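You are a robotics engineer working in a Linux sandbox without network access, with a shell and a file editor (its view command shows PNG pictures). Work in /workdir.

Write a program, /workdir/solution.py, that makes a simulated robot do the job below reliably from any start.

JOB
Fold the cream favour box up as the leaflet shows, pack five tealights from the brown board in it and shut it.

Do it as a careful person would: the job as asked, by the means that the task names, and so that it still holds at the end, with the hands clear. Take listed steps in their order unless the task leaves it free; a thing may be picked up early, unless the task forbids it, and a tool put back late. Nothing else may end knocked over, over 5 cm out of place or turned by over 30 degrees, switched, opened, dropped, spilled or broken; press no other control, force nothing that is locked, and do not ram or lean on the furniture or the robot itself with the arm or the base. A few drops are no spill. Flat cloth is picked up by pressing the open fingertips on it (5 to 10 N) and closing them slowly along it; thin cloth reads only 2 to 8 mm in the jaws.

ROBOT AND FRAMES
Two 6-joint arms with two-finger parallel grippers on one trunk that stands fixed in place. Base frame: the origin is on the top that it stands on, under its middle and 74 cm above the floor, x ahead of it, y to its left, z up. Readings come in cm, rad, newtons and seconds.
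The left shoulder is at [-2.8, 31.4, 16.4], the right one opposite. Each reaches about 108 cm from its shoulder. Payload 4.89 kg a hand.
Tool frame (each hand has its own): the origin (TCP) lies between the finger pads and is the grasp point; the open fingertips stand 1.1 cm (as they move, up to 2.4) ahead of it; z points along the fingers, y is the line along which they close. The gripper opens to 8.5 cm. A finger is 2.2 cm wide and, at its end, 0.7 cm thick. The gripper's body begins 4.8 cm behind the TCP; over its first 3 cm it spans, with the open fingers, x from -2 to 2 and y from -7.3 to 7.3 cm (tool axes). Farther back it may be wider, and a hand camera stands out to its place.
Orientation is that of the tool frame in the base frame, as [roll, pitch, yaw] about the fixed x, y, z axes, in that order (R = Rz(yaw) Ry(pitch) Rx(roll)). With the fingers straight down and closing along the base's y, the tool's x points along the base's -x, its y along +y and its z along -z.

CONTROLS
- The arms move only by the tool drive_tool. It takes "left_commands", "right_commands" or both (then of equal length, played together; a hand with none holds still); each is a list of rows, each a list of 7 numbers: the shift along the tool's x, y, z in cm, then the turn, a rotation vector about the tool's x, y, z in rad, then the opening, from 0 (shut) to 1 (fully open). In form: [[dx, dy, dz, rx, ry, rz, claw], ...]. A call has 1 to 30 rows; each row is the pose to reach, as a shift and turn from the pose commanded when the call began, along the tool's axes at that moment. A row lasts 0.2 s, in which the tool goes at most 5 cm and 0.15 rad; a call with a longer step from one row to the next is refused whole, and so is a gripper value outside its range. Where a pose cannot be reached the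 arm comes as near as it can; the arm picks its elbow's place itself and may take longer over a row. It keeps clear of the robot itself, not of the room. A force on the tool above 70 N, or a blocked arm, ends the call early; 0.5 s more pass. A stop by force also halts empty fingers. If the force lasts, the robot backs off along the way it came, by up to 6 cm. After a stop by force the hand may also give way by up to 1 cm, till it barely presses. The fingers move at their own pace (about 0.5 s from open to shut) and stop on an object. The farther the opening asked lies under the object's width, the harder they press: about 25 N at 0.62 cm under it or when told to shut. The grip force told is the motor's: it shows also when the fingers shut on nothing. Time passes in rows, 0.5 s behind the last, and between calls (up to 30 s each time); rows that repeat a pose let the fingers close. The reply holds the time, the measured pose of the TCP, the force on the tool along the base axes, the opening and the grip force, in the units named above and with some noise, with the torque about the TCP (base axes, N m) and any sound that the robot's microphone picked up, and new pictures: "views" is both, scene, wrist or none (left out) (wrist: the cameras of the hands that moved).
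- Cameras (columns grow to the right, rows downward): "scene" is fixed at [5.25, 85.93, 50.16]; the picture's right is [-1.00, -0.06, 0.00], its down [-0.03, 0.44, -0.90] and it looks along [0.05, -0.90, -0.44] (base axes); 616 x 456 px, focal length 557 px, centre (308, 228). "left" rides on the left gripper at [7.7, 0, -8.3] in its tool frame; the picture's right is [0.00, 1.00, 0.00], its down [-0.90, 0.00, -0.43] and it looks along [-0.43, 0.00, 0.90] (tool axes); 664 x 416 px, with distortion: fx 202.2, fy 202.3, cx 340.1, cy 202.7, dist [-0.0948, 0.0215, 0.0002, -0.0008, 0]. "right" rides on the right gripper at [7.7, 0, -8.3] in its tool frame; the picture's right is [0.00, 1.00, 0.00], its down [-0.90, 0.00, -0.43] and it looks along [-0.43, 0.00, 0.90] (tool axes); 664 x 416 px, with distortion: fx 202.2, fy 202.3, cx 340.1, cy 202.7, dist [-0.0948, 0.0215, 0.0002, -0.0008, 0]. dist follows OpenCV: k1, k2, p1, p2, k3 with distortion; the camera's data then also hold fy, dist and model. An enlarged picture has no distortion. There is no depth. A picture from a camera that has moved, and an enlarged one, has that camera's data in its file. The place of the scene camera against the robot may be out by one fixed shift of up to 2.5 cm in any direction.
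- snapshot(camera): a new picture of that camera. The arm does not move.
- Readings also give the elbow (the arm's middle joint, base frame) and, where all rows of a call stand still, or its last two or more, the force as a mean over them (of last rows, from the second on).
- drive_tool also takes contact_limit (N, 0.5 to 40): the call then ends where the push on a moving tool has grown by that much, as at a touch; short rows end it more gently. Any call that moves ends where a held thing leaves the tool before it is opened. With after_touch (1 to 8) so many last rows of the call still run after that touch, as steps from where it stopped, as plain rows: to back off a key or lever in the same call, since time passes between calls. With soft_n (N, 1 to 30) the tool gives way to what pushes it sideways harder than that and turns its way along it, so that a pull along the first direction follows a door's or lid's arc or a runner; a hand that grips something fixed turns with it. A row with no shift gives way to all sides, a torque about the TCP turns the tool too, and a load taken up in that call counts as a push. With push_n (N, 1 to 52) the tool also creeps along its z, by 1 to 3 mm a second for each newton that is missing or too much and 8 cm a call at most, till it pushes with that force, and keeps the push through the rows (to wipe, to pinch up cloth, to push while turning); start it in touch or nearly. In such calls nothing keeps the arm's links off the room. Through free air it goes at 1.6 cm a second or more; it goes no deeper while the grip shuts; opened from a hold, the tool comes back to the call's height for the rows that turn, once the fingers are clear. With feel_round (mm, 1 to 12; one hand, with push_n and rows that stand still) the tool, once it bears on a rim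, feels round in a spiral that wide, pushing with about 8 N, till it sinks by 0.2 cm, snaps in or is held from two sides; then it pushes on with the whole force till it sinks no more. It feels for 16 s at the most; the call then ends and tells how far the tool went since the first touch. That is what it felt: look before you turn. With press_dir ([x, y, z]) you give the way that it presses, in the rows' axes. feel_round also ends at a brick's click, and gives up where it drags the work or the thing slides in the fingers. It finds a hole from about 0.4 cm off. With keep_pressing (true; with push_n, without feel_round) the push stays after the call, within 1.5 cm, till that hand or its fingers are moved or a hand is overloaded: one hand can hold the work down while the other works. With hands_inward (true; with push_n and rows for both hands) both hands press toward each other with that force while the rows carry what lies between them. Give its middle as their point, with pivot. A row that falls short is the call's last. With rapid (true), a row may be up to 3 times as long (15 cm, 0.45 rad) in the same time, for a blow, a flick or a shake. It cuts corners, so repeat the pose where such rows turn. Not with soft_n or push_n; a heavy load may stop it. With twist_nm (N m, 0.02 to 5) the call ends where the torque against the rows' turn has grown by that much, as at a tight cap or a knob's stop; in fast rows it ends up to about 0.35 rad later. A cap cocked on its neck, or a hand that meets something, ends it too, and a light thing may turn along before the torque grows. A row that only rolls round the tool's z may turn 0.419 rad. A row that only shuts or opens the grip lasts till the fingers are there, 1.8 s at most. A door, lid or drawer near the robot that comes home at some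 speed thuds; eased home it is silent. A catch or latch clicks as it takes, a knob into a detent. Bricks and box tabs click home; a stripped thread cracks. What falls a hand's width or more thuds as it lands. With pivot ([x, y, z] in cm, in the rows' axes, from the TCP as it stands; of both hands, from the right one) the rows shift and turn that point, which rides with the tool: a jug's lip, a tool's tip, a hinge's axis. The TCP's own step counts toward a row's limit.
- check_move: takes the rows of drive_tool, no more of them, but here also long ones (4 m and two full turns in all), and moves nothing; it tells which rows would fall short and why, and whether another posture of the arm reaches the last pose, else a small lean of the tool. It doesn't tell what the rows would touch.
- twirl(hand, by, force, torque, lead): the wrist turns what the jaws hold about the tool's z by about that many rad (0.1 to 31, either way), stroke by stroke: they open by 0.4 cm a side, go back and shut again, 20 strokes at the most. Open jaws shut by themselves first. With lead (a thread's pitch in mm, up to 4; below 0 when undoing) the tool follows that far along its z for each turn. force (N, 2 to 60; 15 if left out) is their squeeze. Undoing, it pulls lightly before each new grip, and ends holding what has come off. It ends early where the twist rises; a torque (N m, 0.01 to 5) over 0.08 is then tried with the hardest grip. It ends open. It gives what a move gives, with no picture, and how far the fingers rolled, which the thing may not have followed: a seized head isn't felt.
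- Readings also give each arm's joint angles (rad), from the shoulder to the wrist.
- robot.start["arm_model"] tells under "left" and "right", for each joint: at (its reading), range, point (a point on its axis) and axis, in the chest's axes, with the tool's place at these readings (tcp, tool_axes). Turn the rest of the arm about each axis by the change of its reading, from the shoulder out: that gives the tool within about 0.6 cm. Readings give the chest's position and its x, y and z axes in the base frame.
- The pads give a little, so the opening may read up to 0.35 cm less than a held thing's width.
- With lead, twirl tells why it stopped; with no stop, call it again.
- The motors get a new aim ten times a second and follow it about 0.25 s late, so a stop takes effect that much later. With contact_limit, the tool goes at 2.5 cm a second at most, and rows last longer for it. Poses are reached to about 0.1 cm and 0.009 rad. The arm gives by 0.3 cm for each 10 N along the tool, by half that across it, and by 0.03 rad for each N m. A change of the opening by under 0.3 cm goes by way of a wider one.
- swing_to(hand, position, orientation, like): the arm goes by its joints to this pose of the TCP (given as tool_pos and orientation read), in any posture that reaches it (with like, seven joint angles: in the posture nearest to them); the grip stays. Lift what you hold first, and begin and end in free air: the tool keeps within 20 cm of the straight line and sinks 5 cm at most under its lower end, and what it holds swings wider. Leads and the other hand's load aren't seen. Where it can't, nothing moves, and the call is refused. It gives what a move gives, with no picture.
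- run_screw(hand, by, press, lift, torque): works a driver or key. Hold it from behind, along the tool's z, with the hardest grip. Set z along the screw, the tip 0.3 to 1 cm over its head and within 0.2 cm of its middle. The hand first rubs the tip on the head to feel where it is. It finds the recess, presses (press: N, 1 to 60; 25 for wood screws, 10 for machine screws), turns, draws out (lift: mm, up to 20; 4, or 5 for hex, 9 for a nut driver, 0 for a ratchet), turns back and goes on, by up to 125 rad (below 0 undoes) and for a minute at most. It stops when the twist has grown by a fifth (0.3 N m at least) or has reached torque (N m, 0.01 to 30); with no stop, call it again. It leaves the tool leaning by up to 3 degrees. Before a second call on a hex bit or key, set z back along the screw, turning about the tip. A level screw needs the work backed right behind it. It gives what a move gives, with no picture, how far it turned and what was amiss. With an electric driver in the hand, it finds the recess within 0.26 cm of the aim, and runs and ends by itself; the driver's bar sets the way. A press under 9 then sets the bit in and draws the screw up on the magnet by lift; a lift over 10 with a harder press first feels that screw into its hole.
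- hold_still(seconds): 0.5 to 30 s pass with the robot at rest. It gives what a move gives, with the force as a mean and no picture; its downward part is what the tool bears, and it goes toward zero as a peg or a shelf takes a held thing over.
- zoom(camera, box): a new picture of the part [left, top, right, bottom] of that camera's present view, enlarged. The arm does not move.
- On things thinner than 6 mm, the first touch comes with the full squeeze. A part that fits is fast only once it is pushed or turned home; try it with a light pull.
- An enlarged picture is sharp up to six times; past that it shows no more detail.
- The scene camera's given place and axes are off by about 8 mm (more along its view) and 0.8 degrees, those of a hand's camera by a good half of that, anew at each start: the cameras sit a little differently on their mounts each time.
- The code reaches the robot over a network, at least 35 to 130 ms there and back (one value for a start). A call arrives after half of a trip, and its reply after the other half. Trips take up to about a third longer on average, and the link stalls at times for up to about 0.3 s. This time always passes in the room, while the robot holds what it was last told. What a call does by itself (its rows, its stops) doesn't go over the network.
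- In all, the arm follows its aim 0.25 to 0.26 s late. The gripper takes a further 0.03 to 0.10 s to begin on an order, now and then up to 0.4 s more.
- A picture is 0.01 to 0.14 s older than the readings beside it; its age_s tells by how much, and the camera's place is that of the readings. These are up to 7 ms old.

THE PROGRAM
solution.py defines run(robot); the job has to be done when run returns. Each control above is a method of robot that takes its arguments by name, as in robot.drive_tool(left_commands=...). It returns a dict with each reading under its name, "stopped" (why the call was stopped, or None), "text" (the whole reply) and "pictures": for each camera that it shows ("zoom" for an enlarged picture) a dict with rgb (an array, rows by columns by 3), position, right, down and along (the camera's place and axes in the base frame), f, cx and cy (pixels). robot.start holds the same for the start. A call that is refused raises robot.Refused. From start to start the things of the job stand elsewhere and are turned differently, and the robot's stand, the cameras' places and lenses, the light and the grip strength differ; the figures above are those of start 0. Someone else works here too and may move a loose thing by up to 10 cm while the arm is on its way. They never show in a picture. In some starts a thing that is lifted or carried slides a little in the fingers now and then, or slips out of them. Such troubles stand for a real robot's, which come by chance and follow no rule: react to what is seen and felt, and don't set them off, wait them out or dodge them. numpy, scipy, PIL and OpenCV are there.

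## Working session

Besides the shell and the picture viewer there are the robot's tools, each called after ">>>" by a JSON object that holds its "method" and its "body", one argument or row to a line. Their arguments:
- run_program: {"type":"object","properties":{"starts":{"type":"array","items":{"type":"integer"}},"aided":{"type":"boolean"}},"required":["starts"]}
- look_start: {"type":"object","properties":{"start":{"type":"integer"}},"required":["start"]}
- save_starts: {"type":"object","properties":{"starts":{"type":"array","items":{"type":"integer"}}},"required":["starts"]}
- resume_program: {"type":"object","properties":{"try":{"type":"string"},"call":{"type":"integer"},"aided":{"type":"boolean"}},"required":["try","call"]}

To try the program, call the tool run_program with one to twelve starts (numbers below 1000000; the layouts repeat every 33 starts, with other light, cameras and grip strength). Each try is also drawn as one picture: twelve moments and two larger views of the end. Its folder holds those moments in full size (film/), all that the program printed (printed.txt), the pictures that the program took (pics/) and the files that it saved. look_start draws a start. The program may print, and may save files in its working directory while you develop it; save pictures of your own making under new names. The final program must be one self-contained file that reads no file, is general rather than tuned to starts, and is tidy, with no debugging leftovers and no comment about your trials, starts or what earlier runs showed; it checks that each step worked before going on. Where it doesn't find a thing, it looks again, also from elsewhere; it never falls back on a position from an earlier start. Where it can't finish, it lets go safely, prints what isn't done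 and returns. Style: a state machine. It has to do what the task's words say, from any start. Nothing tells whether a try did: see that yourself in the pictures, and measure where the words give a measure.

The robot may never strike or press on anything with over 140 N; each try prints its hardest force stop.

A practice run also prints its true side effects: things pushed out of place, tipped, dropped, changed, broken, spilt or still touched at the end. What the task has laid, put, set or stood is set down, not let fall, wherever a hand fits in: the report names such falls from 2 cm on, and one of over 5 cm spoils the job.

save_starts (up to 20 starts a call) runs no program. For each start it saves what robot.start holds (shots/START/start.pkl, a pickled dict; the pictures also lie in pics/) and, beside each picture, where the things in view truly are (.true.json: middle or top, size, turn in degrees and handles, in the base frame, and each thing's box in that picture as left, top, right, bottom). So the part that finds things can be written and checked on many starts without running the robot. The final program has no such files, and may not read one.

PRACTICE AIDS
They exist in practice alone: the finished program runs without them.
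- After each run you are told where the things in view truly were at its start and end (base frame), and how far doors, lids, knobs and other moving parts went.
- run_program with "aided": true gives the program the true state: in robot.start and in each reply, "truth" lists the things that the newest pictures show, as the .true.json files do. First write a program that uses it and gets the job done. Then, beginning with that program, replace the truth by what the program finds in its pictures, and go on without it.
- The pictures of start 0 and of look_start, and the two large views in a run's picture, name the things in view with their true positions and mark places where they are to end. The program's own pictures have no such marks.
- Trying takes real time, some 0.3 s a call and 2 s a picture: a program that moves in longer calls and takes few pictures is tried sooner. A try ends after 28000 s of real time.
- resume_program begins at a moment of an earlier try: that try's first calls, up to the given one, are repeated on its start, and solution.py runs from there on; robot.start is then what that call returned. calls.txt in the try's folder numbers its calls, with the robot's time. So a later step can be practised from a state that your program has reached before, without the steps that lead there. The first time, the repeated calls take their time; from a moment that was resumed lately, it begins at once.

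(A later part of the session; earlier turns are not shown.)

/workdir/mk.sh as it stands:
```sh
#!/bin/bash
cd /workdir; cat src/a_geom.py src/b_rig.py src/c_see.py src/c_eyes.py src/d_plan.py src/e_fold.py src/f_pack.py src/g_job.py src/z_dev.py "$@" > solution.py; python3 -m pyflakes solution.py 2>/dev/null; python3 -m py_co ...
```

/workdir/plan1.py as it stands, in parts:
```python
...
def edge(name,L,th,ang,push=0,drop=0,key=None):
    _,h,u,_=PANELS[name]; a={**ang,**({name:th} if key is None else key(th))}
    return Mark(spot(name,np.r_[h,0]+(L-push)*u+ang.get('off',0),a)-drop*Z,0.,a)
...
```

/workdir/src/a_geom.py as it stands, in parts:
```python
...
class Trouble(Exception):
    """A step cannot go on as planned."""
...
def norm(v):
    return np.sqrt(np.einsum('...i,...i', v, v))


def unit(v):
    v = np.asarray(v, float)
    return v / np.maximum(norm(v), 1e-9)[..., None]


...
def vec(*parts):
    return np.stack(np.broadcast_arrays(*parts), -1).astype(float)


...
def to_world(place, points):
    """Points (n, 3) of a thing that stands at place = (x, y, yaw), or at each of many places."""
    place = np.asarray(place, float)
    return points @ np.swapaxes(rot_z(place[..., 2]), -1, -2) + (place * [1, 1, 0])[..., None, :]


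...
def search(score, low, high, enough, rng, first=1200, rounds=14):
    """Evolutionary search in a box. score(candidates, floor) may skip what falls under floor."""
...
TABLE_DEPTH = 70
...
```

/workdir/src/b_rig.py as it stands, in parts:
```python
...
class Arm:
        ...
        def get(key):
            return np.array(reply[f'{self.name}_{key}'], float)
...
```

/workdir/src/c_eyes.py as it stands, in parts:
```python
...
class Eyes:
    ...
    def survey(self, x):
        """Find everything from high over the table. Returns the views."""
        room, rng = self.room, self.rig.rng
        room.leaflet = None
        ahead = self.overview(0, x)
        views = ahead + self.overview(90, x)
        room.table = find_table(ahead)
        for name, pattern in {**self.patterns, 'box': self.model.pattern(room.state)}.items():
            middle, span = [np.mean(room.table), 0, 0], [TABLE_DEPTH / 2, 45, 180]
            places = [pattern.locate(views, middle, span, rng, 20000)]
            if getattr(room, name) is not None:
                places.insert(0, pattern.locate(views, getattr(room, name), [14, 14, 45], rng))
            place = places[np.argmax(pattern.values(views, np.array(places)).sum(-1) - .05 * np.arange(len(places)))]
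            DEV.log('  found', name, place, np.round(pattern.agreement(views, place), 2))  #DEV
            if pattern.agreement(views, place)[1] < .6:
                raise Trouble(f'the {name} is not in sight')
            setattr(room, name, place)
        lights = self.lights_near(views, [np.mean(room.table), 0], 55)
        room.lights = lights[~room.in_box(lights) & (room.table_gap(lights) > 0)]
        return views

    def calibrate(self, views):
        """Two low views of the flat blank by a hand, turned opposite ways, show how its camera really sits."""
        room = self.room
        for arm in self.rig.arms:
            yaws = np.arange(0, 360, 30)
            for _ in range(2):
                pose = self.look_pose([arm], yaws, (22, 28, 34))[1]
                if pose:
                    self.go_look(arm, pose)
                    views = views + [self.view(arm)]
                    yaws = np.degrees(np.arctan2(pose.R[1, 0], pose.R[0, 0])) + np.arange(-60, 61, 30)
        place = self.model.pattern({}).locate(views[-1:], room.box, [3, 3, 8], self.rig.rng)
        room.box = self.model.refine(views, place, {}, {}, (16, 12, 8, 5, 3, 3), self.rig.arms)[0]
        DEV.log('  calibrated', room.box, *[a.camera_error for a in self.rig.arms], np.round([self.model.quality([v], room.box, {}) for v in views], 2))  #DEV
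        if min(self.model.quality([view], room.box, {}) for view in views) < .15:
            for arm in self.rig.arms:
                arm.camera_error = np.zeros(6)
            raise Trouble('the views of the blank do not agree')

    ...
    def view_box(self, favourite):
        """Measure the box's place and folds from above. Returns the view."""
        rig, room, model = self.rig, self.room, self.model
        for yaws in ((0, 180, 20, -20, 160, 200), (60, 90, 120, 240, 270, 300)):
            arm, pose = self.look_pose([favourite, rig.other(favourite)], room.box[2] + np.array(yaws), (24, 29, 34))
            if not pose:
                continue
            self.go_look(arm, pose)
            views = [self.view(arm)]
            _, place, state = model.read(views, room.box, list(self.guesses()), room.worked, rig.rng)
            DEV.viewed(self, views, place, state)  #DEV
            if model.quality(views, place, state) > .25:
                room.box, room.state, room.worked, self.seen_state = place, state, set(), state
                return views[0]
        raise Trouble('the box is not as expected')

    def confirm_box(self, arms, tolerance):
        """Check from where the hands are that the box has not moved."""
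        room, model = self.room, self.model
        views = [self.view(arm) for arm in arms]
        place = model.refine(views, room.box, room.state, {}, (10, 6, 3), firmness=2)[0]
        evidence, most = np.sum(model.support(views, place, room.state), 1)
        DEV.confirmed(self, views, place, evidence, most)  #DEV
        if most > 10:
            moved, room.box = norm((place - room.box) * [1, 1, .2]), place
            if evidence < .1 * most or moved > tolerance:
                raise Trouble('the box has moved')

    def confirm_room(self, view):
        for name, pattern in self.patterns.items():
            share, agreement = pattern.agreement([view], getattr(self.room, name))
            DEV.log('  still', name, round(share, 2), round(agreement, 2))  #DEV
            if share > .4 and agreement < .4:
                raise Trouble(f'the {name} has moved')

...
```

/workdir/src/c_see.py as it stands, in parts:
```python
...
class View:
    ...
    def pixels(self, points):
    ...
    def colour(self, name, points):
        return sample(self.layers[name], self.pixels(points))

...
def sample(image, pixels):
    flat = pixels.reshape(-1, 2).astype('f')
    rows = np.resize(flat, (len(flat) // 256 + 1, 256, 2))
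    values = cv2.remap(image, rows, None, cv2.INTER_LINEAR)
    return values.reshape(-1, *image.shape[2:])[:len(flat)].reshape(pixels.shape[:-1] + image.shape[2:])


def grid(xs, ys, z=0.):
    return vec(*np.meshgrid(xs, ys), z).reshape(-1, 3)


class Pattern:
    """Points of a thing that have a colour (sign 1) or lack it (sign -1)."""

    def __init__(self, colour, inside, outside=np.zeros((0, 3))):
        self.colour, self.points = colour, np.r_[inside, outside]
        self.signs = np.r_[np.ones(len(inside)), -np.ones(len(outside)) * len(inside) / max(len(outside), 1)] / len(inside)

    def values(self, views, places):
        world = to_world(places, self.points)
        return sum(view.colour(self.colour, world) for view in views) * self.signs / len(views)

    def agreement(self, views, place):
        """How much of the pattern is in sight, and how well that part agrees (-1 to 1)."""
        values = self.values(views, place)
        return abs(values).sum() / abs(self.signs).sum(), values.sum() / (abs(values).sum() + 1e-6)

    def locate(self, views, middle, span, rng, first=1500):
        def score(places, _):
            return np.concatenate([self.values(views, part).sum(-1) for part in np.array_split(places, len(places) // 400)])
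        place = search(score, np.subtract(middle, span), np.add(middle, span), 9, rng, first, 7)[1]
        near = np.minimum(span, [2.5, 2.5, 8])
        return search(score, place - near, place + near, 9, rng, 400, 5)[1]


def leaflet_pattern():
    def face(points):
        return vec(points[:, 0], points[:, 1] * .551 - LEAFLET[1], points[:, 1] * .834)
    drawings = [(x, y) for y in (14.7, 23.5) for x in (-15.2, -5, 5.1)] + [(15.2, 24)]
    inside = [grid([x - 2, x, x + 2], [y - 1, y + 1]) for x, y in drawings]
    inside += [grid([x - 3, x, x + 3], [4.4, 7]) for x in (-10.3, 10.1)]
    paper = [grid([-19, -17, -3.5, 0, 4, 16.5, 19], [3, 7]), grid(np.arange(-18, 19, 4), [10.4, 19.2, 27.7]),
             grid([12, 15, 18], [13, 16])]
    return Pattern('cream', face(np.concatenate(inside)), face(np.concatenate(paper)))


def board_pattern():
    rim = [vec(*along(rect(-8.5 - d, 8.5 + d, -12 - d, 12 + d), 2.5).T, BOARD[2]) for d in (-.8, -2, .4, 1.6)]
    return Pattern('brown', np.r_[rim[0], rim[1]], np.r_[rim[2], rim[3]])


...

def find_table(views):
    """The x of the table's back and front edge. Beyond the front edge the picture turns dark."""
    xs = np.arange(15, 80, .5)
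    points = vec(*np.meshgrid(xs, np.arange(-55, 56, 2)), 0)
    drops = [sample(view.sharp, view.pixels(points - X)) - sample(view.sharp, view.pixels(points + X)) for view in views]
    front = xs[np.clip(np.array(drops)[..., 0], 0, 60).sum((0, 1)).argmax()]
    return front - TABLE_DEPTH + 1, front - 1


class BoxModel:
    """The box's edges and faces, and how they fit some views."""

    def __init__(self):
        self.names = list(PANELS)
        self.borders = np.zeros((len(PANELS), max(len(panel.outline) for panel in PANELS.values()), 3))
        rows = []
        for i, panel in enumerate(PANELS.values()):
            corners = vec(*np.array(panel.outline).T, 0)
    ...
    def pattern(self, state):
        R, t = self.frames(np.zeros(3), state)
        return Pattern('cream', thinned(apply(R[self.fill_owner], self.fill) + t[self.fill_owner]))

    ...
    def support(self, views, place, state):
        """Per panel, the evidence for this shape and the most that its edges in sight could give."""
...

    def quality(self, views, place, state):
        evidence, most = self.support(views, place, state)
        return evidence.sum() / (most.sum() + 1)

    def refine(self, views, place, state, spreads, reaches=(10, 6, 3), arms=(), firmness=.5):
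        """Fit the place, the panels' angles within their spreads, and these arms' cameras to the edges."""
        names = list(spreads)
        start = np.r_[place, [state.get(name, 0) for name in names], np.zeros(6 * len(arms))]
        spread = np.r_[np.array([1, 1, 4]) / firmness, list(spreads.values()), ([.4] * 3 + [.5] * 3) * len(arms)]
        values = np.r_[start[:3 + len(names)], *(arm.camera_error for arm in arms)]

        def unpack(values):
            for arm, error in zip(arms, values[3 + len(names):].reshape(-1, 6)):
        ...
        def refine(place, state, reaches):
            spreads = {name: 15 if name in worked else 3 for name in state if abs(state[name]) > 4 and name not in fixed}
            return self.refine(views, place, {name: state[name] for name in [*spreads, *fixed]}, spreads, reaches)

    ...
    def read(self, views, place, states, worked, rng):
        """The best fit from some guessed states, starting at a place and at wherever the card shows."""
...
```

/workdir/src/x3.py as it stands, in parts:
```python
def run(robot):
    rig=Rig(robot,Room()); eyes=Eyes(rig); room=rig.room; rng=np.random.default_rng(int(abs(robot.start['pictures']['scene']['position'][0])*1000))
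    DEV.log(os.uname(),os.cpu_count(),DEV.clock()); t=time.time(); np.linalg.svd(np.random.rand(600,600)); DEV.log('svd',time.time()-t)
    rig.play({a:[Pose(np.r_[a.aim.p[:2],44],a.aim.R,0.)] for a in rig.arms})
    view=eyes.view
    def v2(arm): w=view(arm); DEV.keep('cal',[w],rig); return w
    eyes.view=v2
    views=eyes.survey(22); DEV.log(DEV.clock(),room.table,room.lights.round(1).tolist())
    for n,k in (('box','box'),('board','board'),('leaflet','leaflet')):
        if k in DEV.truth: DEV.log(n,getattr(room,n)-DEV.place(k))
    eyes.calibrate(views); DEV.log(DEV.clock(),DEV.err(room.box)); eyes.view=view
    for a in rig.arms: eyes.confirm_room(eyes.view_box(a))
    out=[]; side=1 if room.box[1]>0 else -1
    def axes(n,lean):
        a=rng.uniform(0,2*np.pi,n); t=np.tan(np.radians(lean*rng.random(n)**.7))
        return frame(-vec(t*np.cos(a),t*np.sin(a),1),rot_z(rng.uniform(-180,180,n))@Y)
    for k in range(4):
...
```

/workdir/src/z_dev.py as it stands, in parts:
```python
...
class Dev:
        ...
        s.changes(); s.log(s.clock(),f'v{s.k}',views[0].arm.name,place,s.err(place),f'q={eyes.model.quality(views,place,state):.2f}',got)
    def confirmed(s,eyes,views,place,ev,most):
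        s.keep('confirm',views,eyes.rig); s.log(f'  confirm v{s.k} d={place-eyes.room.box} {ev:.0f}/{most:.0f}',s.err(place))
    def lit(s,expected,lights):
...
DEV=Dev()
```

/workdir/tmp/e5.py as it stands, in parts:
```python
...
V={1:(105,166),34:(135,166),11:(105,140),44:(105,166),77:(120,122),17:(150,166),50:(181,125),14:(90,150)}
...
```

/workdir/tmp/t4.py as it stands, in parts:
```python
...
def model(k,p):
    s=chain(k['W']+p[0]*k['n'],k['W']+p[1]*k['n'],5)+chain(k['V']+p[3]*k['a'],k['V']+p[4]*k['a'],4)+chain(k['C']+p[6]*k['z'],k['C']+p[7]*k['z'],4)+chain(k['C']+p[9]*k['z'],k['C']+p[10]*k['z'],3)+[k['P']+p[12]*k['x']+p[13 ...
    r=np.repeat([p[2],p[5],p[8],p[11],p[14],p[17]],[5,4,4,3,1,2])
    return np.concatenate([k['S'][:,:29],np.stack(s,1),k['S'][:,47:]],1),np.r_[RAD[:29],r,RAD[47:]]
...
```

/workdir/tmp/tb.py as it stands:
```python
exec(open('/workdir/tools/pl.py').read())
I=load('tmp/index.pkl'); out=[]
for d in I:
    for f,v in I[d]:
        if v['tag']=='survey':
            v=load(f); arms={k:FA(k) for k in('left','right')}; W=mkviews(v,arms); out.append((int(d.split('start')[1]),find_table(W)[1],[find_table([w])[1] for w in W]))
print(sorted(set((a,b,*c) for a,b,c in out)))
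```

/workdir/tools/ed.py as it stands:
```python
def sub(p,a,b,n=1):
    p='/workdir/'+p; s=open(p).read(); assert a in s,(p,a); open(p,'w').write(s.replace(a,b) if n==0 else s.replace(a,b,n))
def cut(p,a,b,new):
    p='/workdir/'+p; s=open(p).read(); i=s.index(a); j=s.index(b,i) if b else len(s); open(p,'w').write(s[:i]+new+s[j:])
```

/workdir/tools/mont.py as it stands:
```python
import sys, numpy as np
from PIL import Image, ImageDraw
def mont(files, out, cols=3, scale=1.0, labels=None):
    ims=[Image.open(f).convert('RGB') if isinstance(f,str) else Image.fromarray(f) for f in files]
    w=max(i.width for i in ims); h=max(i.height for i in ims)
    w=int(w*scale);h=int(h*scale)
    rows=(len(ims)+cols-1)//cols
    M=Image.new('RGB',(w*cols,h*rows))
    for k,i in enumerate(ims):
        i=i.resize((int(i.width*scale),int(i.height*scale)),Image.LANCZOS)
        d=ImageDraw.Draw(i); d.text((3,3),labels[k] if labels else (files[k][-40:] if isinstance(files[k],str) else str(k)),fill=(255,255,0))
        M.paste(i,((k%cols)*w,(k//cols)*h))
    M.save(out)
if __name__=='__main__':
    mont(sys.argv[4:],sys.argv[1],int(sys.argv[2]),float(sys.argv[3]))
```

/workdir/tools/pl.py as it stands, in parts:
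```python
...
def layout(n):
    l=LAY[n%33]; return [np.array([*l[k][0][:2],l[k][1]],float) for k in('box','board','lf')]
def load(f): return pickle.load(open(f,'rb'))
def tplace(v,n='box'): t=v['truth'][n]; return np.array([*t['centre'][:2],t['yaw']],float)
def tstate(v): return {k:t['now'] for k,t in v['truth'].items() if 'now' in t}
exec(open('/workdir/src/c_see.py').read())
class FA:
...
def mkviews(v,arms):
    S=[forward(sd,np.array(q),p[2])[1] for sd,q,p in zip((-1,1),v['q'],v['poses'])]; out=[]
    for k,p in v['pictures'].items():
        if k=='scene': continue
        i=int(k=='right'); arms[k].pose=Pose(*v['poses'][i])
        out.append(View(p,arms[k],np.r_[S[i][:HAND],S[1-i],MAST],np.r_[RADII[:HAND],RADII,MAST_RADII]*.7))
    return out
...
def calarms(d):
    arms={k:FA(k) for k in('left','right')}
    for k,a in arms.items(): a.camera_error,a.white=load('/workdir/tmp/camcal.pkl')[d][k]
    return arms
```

View /workdir/tmp/m1.png

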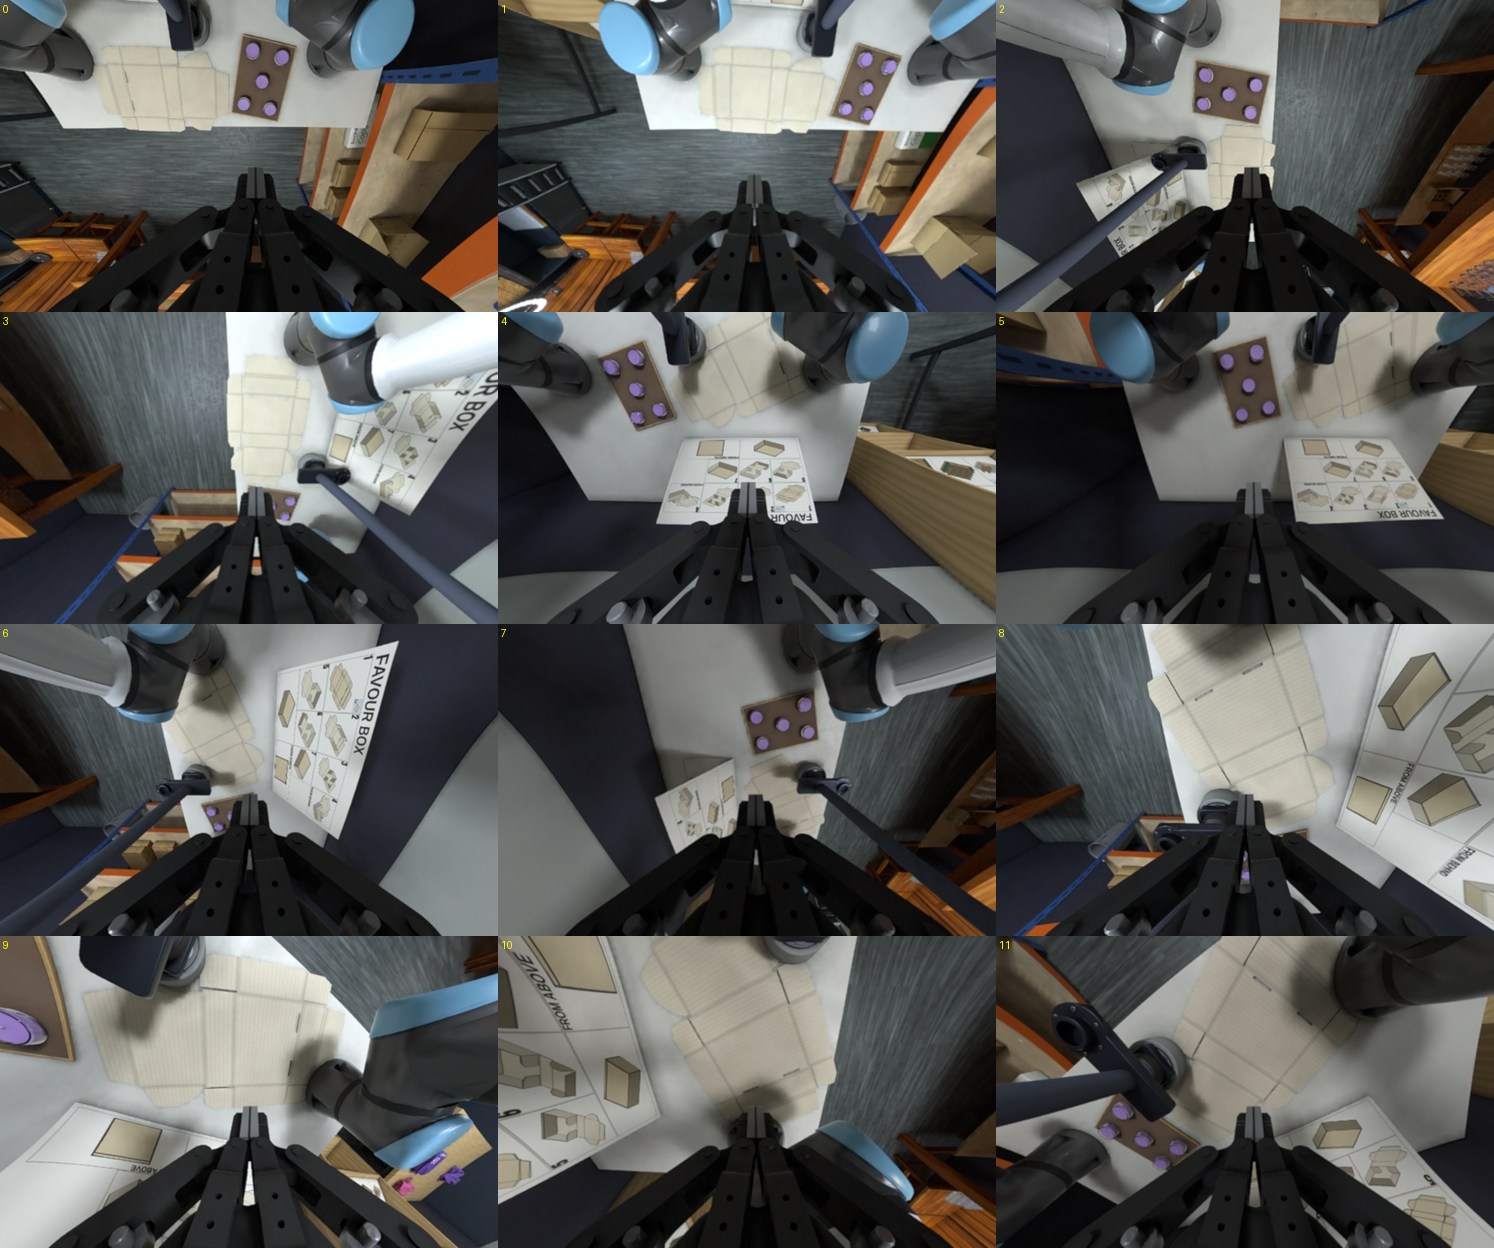

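```bash
cd /workdir && cat > tmp/q1.py <<'E'
exec(open('/workdir/tools/pl.py').read())
M=BoxModel(); I=load('tmp/index.pkl'); rng=np.random.default_rng(0); R=[]
def meas(w,pl,st):
    ev,most=np.sum(M.support(w,pl,st),1)
    off=np.mean([M.support(w,pl+[.5*a,.5*b,0],st)[0].sum() for a,b in ((1,1),(1,-1),(-1,1),(-1,-1))])
    return ev/(most+1),(ev-off)/(most+1),M.pattern(st).agreement(w,pl)[1],most
for d in load('tmp/camcal.pkl'):
    arms=calarms(d)
    for f,v in I[d]:
        if v['tag'] not in('view','confirm') or 'box' not in v['seen'] or rng.random()>(1 if not any(abs(x)>5 for x in v['state'].values()) else .25): continue
        st={**v['state'],**{k:x for k,x in tstate(v).items() if k in v['seen']}}
        if st.get('back wall',0)>5: continue
        w=mkviews(load(f),arms); pl=M.refine(w,tplace(v),st,{},(6,3))[0]
        bad=M.refine(w,tplace(v)+np.r_[unit(rng.normal(size=2))*rng.uniform(2.5,7),rng.normal()*6],st,{},(12,6,3))[0]
        R.append((v['tag']=='view',not any(abs(x)>5 for x in v['state'].values()),*meas(w,pl,st),*(meas(w,bad,st) if norm((bad-pl)[:2])>1 else [np.nan]*4),norm((pl-tplace(v))*[1,1,.2])))
R=np.array(R)
for tag in (1,0):
  for flat in (1,0):
    r=R[(R[:,0]==tag)&(R[:,1]==flat)]; print('view' if tag else 'confirm','flat' if flat else 'fold',len(r),'err',np.percentile(r[:,-1],[50,90,100]))
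    for i,n in enumerate(('q','contrast','cream','most')): print('  ',n,np.percentile(r[:,2+i],[0,5,50]),'bad',np.nanpercentile(r[:,6+i],[50,90,100]))
E
time python3 tmp/q1.py
```

```text
view flat 27 err [0.1  0.2  0.23]
   q [-0.11 -0.06  0.11] bad [-0.66 -0.56 -0.5 ]
   contrast [0.44 0.45 0.59] bad [0.03 0.11 0.2 ]
   cream [0.9  0.93 0.96] bad [0.7  0.78 0.81]
   most [102.   103.08 108.25] bad [106.12 114.42 118.75]
view fold 110 err [0.1  0.18 0.28]
   q [-1.55  0.21  0.43] bad [-0.69 -0.47 -0.26]
   contrast [0.03 0.48 0.7 ] bad [0.02 0.1  0.34]
   cream [-0.96  0.91  0.97] bad [0.61 0.74 0.93]
   most [ 58.88  79.83 102.56] bad [ 97.31 112.64 118.75]
confirm flat 53 err [0.09 0.18 0.24]
   q [0.16 0.18 0.32] bad [-0.68 -0.42 -0.18]
   contrast [0.51 0.53 0.69] bad [0.04 0.14 0.26]
   cream [0.86 0.87 0.92] bad [0.69 0.85 0.93]
   most [66.  67.4 96. ] bad [ 89.25 114.03 132.5 ]
confirm fold 123 err [0.1  0.17 0.27]
   q [0.16 0.32 0.53] bad [-0.62 -0.39 -0.04]
   contrast [0.46 0.53 0.7 ] bad [0.03 0.1  0.38]
   cream [0.82 0.88 0.96] bad [0.68 0.86 1.  ]
   most [27.38 47.36 74.88] bad [ 75.38  98.53 123.  ]
real	2m3.236s
user	2m1.328s
sys	0m0.850s
```

```bash
cd /workdir && python3 - <<'E'
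import sys,pickle; sys.path.insert(0,'tools')
from ed import *
cut('src/c_see.py',"    def quality(self","    def refine(self",'''    def quality(self, views, place, state):
        """How much better the edges fit here than a little beside: about 0.7 if right and 0.1 if wrong."""
        evidence, most = np.sum(self.support(views, place, state), 1)
        beside = [self.support(views, place + step, state)[0].sum() for step in grid([-.5, .5], [-.5, .5])]
        return (evidence - np.mean(beside) + 3) / (most + 5)

''')
cut('src/c_see.py',"    def values(self, views, places):","def leaflet_pattern",'''    def values(self, views, places):
        world = to_world(places, self.points)
        return np.concatenate([view.colour(self.colour, world) * self.signs for view in views], -1) / len(views)

    def score(self, views, places):
        values = self.values(views, places)
        return np.minimum(values, 3 * values).sum(-1)

    def agreement(self, views, place):
        """How much of the pattern is in sight, and how well that part agrees (-1 to 1)."""
        values = self.values(views, place)
        return abs(values).sum() / abs(self.signs).sum(), values.sum() / (abs(values).sum() + 1e-6)

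    def locate(self, views, middle, span, rng, first=1500):
        def score(places, _):
            return np.concatenate([self.score(views, part) for part in np.array_split(places, len(places) // 400)])
        place = search(score, np.subtract(middle, span), np.add(middle, span), 9, rng, first, 7)[1]
        near = np.minimum(span, [2.5, 2.5, 8])
        return search(score, place - near, place + near, 9, rng, 400, 5)[1]


''')
cut('src/c_see.py','def find_table(views):','class BoxModel:','''def find_table(views):
    """The x of the table's back and front edge. The front edge is the nearest long line where it turns dark."""
    xs = np.arange(15, 80, .5)
    points = vec(*np.meshgrid(xs, np.arange(-55, 56, 2)), 0)

    def light(view, step):
        return sample(view.sharp, view.pixels(points + step * X))[..., 0]
    drops = sum(np.clip(light(view, -1) - light(view, 1) - 15, 0, 40) * (view.colour('brown', points + X) < .5)
                for view in views).sum(0)
    first = np.argmax(drops > .5 * drops.max())
    front = xs[first + drops[first:first + 5].argmax()]
    return front - TABLE_DEPTH + 1, front - 1


''')
sub('src/c_eyes.py',"np.argmax(pattern.values(views, np.array(places)).sum(-1) - .05","np.argmax(pattern.score(views, np.array(places)) - .05")
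sub('src/c_eyes.py',"room.box, {}) for view in views) < .15","room.box, {}) for view in views[4:]) < .3")
sub('src/c_eyes.py',"model.quality(views, place, state) > .25","model.quality(views, place, state) > .35")
cut('src/c_eyes.py',"        evidence, most = np.sum(model.support(views, place, room.state), 1)","    def confirm_room",'''        DEV.confirmed(self, views, place)  #DEV
        moved, room.box = norm((place - room.box) * [1, 1, .2]), place
        if moved > tolerance or model.quality(views, place, room.state) < .3:
            raise Trouble('the box has moved')

''')
sub('src/z_dev.py',"""def confirmed(s,eyes,views,place,ev,most):""","""def confirmed(s,eyes,views,place):""")
sub('src/z_dev.py',"""{ev:.0f}/{most:.0f}'""","""q={eyes.model.quality(views,place,eyes.room.state):.2f}'""")
sub('src/x3.py',"'board','board'","'board','brown board'")
E
python3 tmp/tb.py | sed 's/np.float64//g'
cat > tmp/s1.py <<'E'
exec(open('/workdir/tools/pl.py').read())
M=BoxModel()
for d in sys.argv[1:]:
    arms={k:FA(k) for k in('left','right')}; W=[mkviews(load(f),arms)[0] for f in sorted(glob.glob(d+'/v*.pkl'))[:4]]; tab=find_table(W[:2]); box,board,lf=layout(int(d.split('start')[1]))
    print(d,tab)
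    for P,tr in ((leaflet_pattern(),lf),(board_pattern(),board),(M.pattern({}),box)):
        out=[]; t=time.time()
        for seed in range(4):
            pl=P.locate(W,[np.mean(tab),0,0],[35,45,180],np.random.default_rng(seed),20000); out.append((pl-tr).round(1).tolist()+[round(float(P.score(W,pl)),2)])
        print('  true',np.round(P.agreement(W,tr),2),P.score(W,tr).round(2),out,round((time.time()-t)/4,1))
E
python3 tmp/s1.py runs/047_start14 runs/047_start22
```

```text
[(1, (63.0), (63.0), (64.0)), (2, (63.0), (62.0), (63.0)), (2, (63.5), (62.0), (63.0)), (3, (64.0), (64.5), (64.0)), (3, (64.0), (65.0), (64.0)), (4, (58.0), (57.5), (59.5)), (7, (63.0), (62.5), (64.0)), (11, (63.5), (63.5), (64.0)), (11, (64.0), (63.5), (64.0)), (11, (64.0), (64.0), (63.5)), (11, (64.0), (64.0), (64.0)), (14, (29.5), (29.5), (30.5)), (17, (63.5), (63.5), (62.5)), (17, (63.5), (63.5), (63.5)), (17, (63.5), (63.5), (64.0)), (17, (64.0), (63.5), (64.0)), (23, (63.5), (63.5), (62.5)), (24, (58.5), (59.5), (58.5)), (25, (63.5), (63.5), (62.5)), (26, (63.5), (64.0), (62.0)), (34, (63.0), (63.0), (63.5)), (77, (62.5), (62.5), (63.0)), (110, (64.0), (63.5), (64.0)), (143, (63.5), (63.5), (63.0))]
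runs/047_start14 (np.float64(-38.5), np.float64(29.5))
  true [0.34 0.06] -0.61 [[2.4, -5.4, -2.2, 0.41], [2.2, -5.4, -2.0, 0.41], [2.2, -5.4, -1.3, 0.41], [2.2, -5.4, -2.0, 0.41]] 2.9
  true [0.76 0.7 ] 0.59 [[-17.7, 24.5, 34.4, 0.09], [-0.4, -0.4, 0.2, 0.76], [-0.4, -0.4, 0.4, 0.76], [-0.3, -0.4, -179.5, 0.76]] 3.3
  true [0.82 0.98] 0.79 [[-0.1, -0.0, -0.6, 0.8], [-0.1, -0.1, -0.4, 0.8], [-0.1, -0.0, -0.5, 0.8], [-0.1, -0.0, -0.4, 0.8]] 3.9
runs/047_start22 (np.float64(-10.0), np.float64(58.0))
  true [0.8  0.54] 0.12 [[-1.3, -0.3, 1.3, 1.36], [-1.4, -0.4, 1.2, 1.36], [-1.3, -0.4, 1.3, 1.36], [-1.4, -0.3, 1.3, 1.36]] 2.6
  true [0.75 0.66] 0.48 [[-0.7, -0.3, 180.5, 0.93], [-0.6, -0.3, 0.3, 0.93], [-0.6, -0.3, 180.6, 0.92], [-0.7, -0.3, 0.6, 0.93]] 2.9
  true [0.82 0.94] 0.72 [[-0.5, -0.1, -0.8, 0.78], [-0.5, -0.0, -0.9, 0.78], [-0.5, -0.0, -1.0, 0.78], [-0.5, -0.1, -0.7, 0.78]] 3.5
```

```bash
cd /workdir && python3 - <<'E'
import sys,pickle; sys.path.insert(0,'tools')
from ed import *
cut('src/c_see.py',"    def locate(self","def leaflet_pattern",'''    def locate(self, views, middle, span, rng, first=1500):
        """The best place within a span: the most promising of many random ones are searched around."""
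        def score(places, _=None):
            return np.concatenate([self.score(views, part) for part in np.array_split(places, len(places) // 400)])

        def around(place, near):
            return search(score, place - np.minimum(span, near), place + np.minimum(span, near), 9, rng, 400, 4)
        places = rng.uniform(np.subtract(middle, span), np.add(middle, span), (first, 3))
        found = [around(place, [6, 6, 20]) for place in places[np.argsort(-score(places))[:first // 1500]]]
        return around(max(found, key=lambda result: result[0])[1], [2, 2, 6])[1]


''')
E
python3 tmp/s1.py runs/047_start14 runs/047_start22
cat > tmp/s2.py <<'E'
exec(open('/workdir/tools/pl.py').read())
ims=[]; P=leaflet_pattern()
for d,ks,off in (('runs/047_start14',(2,3),[2.2,-5.4,-2]),('runs/047_start22',(1,2),[-1.35,-.3,1.3])):
    arms={k:FA(k) for k in('left','right')}; V=[load(f) for f in sorted(glob.glob(d+'/v*.pkl'))[:4]]; W=[mkviews(v,arms)[0] for v in V]; lf=layout(int(d.split('start')[1]))[2]; print(V[-1]['truth'].get('leaflet'))
    for k in ks:
        w=W[k]; im=cv2.resize(w.picture['rgb'],None,fx=2,fy=2)
        for pl,c in ((lf,(255,0,0)),(lf+off,(0,160,0))):
            for u,s in zip(w.pixels(to_world(pl,P.points)),P.signs): cv2.circle(im,(int(2*u[0]),int(2*u[1])),3 if s>0 else 1,c,-1)
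        u=w.pixels(to_world(lf,P.points)).mean(0)*2; x=int(np.clip(u[0]-300,0,728)); y=int(np.clip(u[1]-250,0,332)); ims.append(np.ascontiguousarray(im[y:y+500,x:x+600]))
mont(ims,'tmp/m1.png',2,1)
E
python3 tmp/s2.py
```

```text
runs/047_start14 (np.float64(-38.5), np.float64(29.5))
  true [0.34 0.06] -0.61 [[2.2, -5.3, -2.0, 0.41], [2.2, -5.4, -1.7, 0.41], [2.2, -5.4, -1.9, 0.41], [2.3, -5.4, -2.2, 0.41]] 4.4
  true [0.76 0.7 ] 0.59 [[-18.9, 25.8, 71.6, 0.16], [-0.4, -0.5, -179.9, 0.76], [-0.3, -0.4, 0.4, 0.76], [-0.4, -0.5, -179.9, 0.76]] 5.7
  true [0.82 0.98] 0.79 [[-0.1, -0.0, -0.6, 0.79], [-0.1, -0.1, -0.5, 0.79], [-0.1, 0.0, -0.7, 0.79], [-0.1, -0.1, -0.2, 0.79]] 6.9
runs/047_start22 (np.float64(-10.0), np.float64(58.0))
  true [0.8  0.54] 0.12 [[-1.4, -0.2, 1.3, 1.36], [-1.4, -0.4, 1.2, 1.36], [-1.4, -0.4, 1.2, 1.36], [-1.4, -0.3, 1.2, 1.36]] 4.0
  true [0.75 0.66] 0.48 [[-0.6, -0.3, 180.3, 0.93], [-0.6, -0.3, 180.5, 0.93], [-0.6, -0.3, 180.0, 0.92], [-0.6, -0.3, 0.6, 0.92]] 4.7
  true [0.82 0.94] 0.72 [[-0.5, -0.0, -1.0, 0.78], [-0.5, -0.1, -0.9, 0.78], [-0.5, -0.1, -0.8, 0.78], [-0.5, -0.1, -0.8, 0.78]] 6.1
None
{'name': 'box leaflet', 'centre': [39.2, 14.3, 13.3], 'size': [42.0, 19.3, 26.5], 'yaw': -90.0, 'tilt': 0, 'foot_top_z': [0.0, 26.5]}
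```

View /workdir/tmp/m1.png

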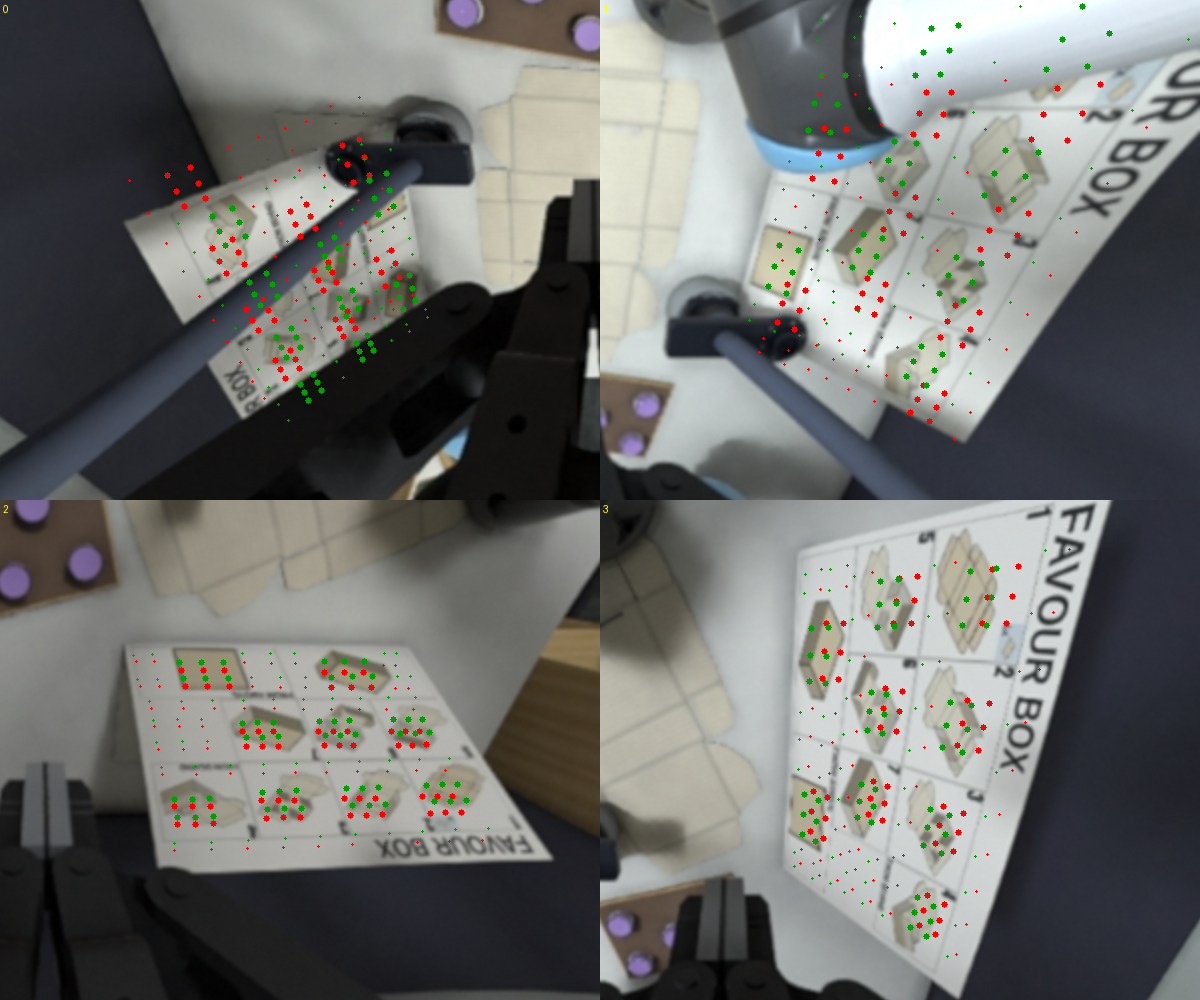

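```bash
cd /workdir && python3 - <<'E'
import sys,pickle; sys.path.insert(0,'tools')
from ed import *
sub('src/c_see.py','''    """Points of a thing that have a colour (sign 1) or lack it (sign -1)."""''','''    """Points of a thing that have a colour (sign 1) or lack it (sign -1). A miss counts strictness times."""''')
sub('src/c_see.py',"""outside=np.zeros((0, 3))):
        self.colour, self.points = colour, np.r_[inside, outside]""","""outside=np.zeros((0, 3)), strictness=1):
        self.colour, self.points, self.strictness = colour, np.r_[inside, outside], strictness""")
sub('src/c_see.py',"np.minimum(values, 3 * values)","np.minimum(values, self.strictness * values)")
sub('src/c_see.py',"face(np.concatenate(paper)))","face(np.concatenate(paper)), 3)")
sub('src/c_eyes.py',"""            if pattern.agreement(views, place)[1] < .6:
""","""            share, agreement = pattern.agreement(views, place)
            if share < .15 or agreement < .6:
""")
sub('src/c_eyes.py',"rng, 20000)","rng, 12000)")
E
python3 tmp/s1.py runs/047_start14 runs/047_start22; ./mk.sh src/x3.py
```

```text
runs/047_start14 (np.float64(-38.5), np.float64(29.5))
  true [0.34 0.06] -0.61 [[2.2, -5.3, -2.0, 0.41], [2.2, -5.4, -1.7, 0.41], [2.2, -5.4, -1.9, 0.41], [2.3, -5.4, -2.2, 0.41]] 4.0
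  true [0.76 0.7 ] 1.05 [[-0.4, -0.4, -180.1, 1.16], [-0.4, -0.4, 0.3, 1.16], [-0.3, -0.4, 0.6, 1.15], [-0.4, -0.4, -179.8, 1.16]] 5.2
  true [0.82 0.98] 0.81 [[-0.0, -0.1, -0.7, 0.81], [0.0, -0.1, -0.4, 0.81], [-0.1, -0.1, -0.5, 0.81], [-0.0, -0.1, -0.7, 0.81]] 6.1
runs/047_start22 (np.float64(-10.0), np.float64(58.0))
  true [0.8  0.54] 0.12 [[-1.4, -0.2, 1.3, 1.36], [-1.4, -0.4, 1.2, 1.36], [-1.4, -0.4, 1.2, 1.36], [-1.4, -0.3, 1.2, 1.36]] 4.5
  true [0.75 0.66] 0.99 [[-0.5, -0.3, 0.4, 1.23], [-0.7, -0.3, 0.4, 1.22], [-0.6, -0.3, 0.7, 1.22], [-0.6, -0.3, 180.5, 1.23]] 5.2
  true [0.82 0.94] 0.77 [[-0.5, -0.0, -0.8, 0.81], [-0.5, -0.1, -0.8, 0.81], [-0.5, -0.1, -0.8, 0.81], [-0.5, -0.0, -0.9, 0.81]] 5.9
```

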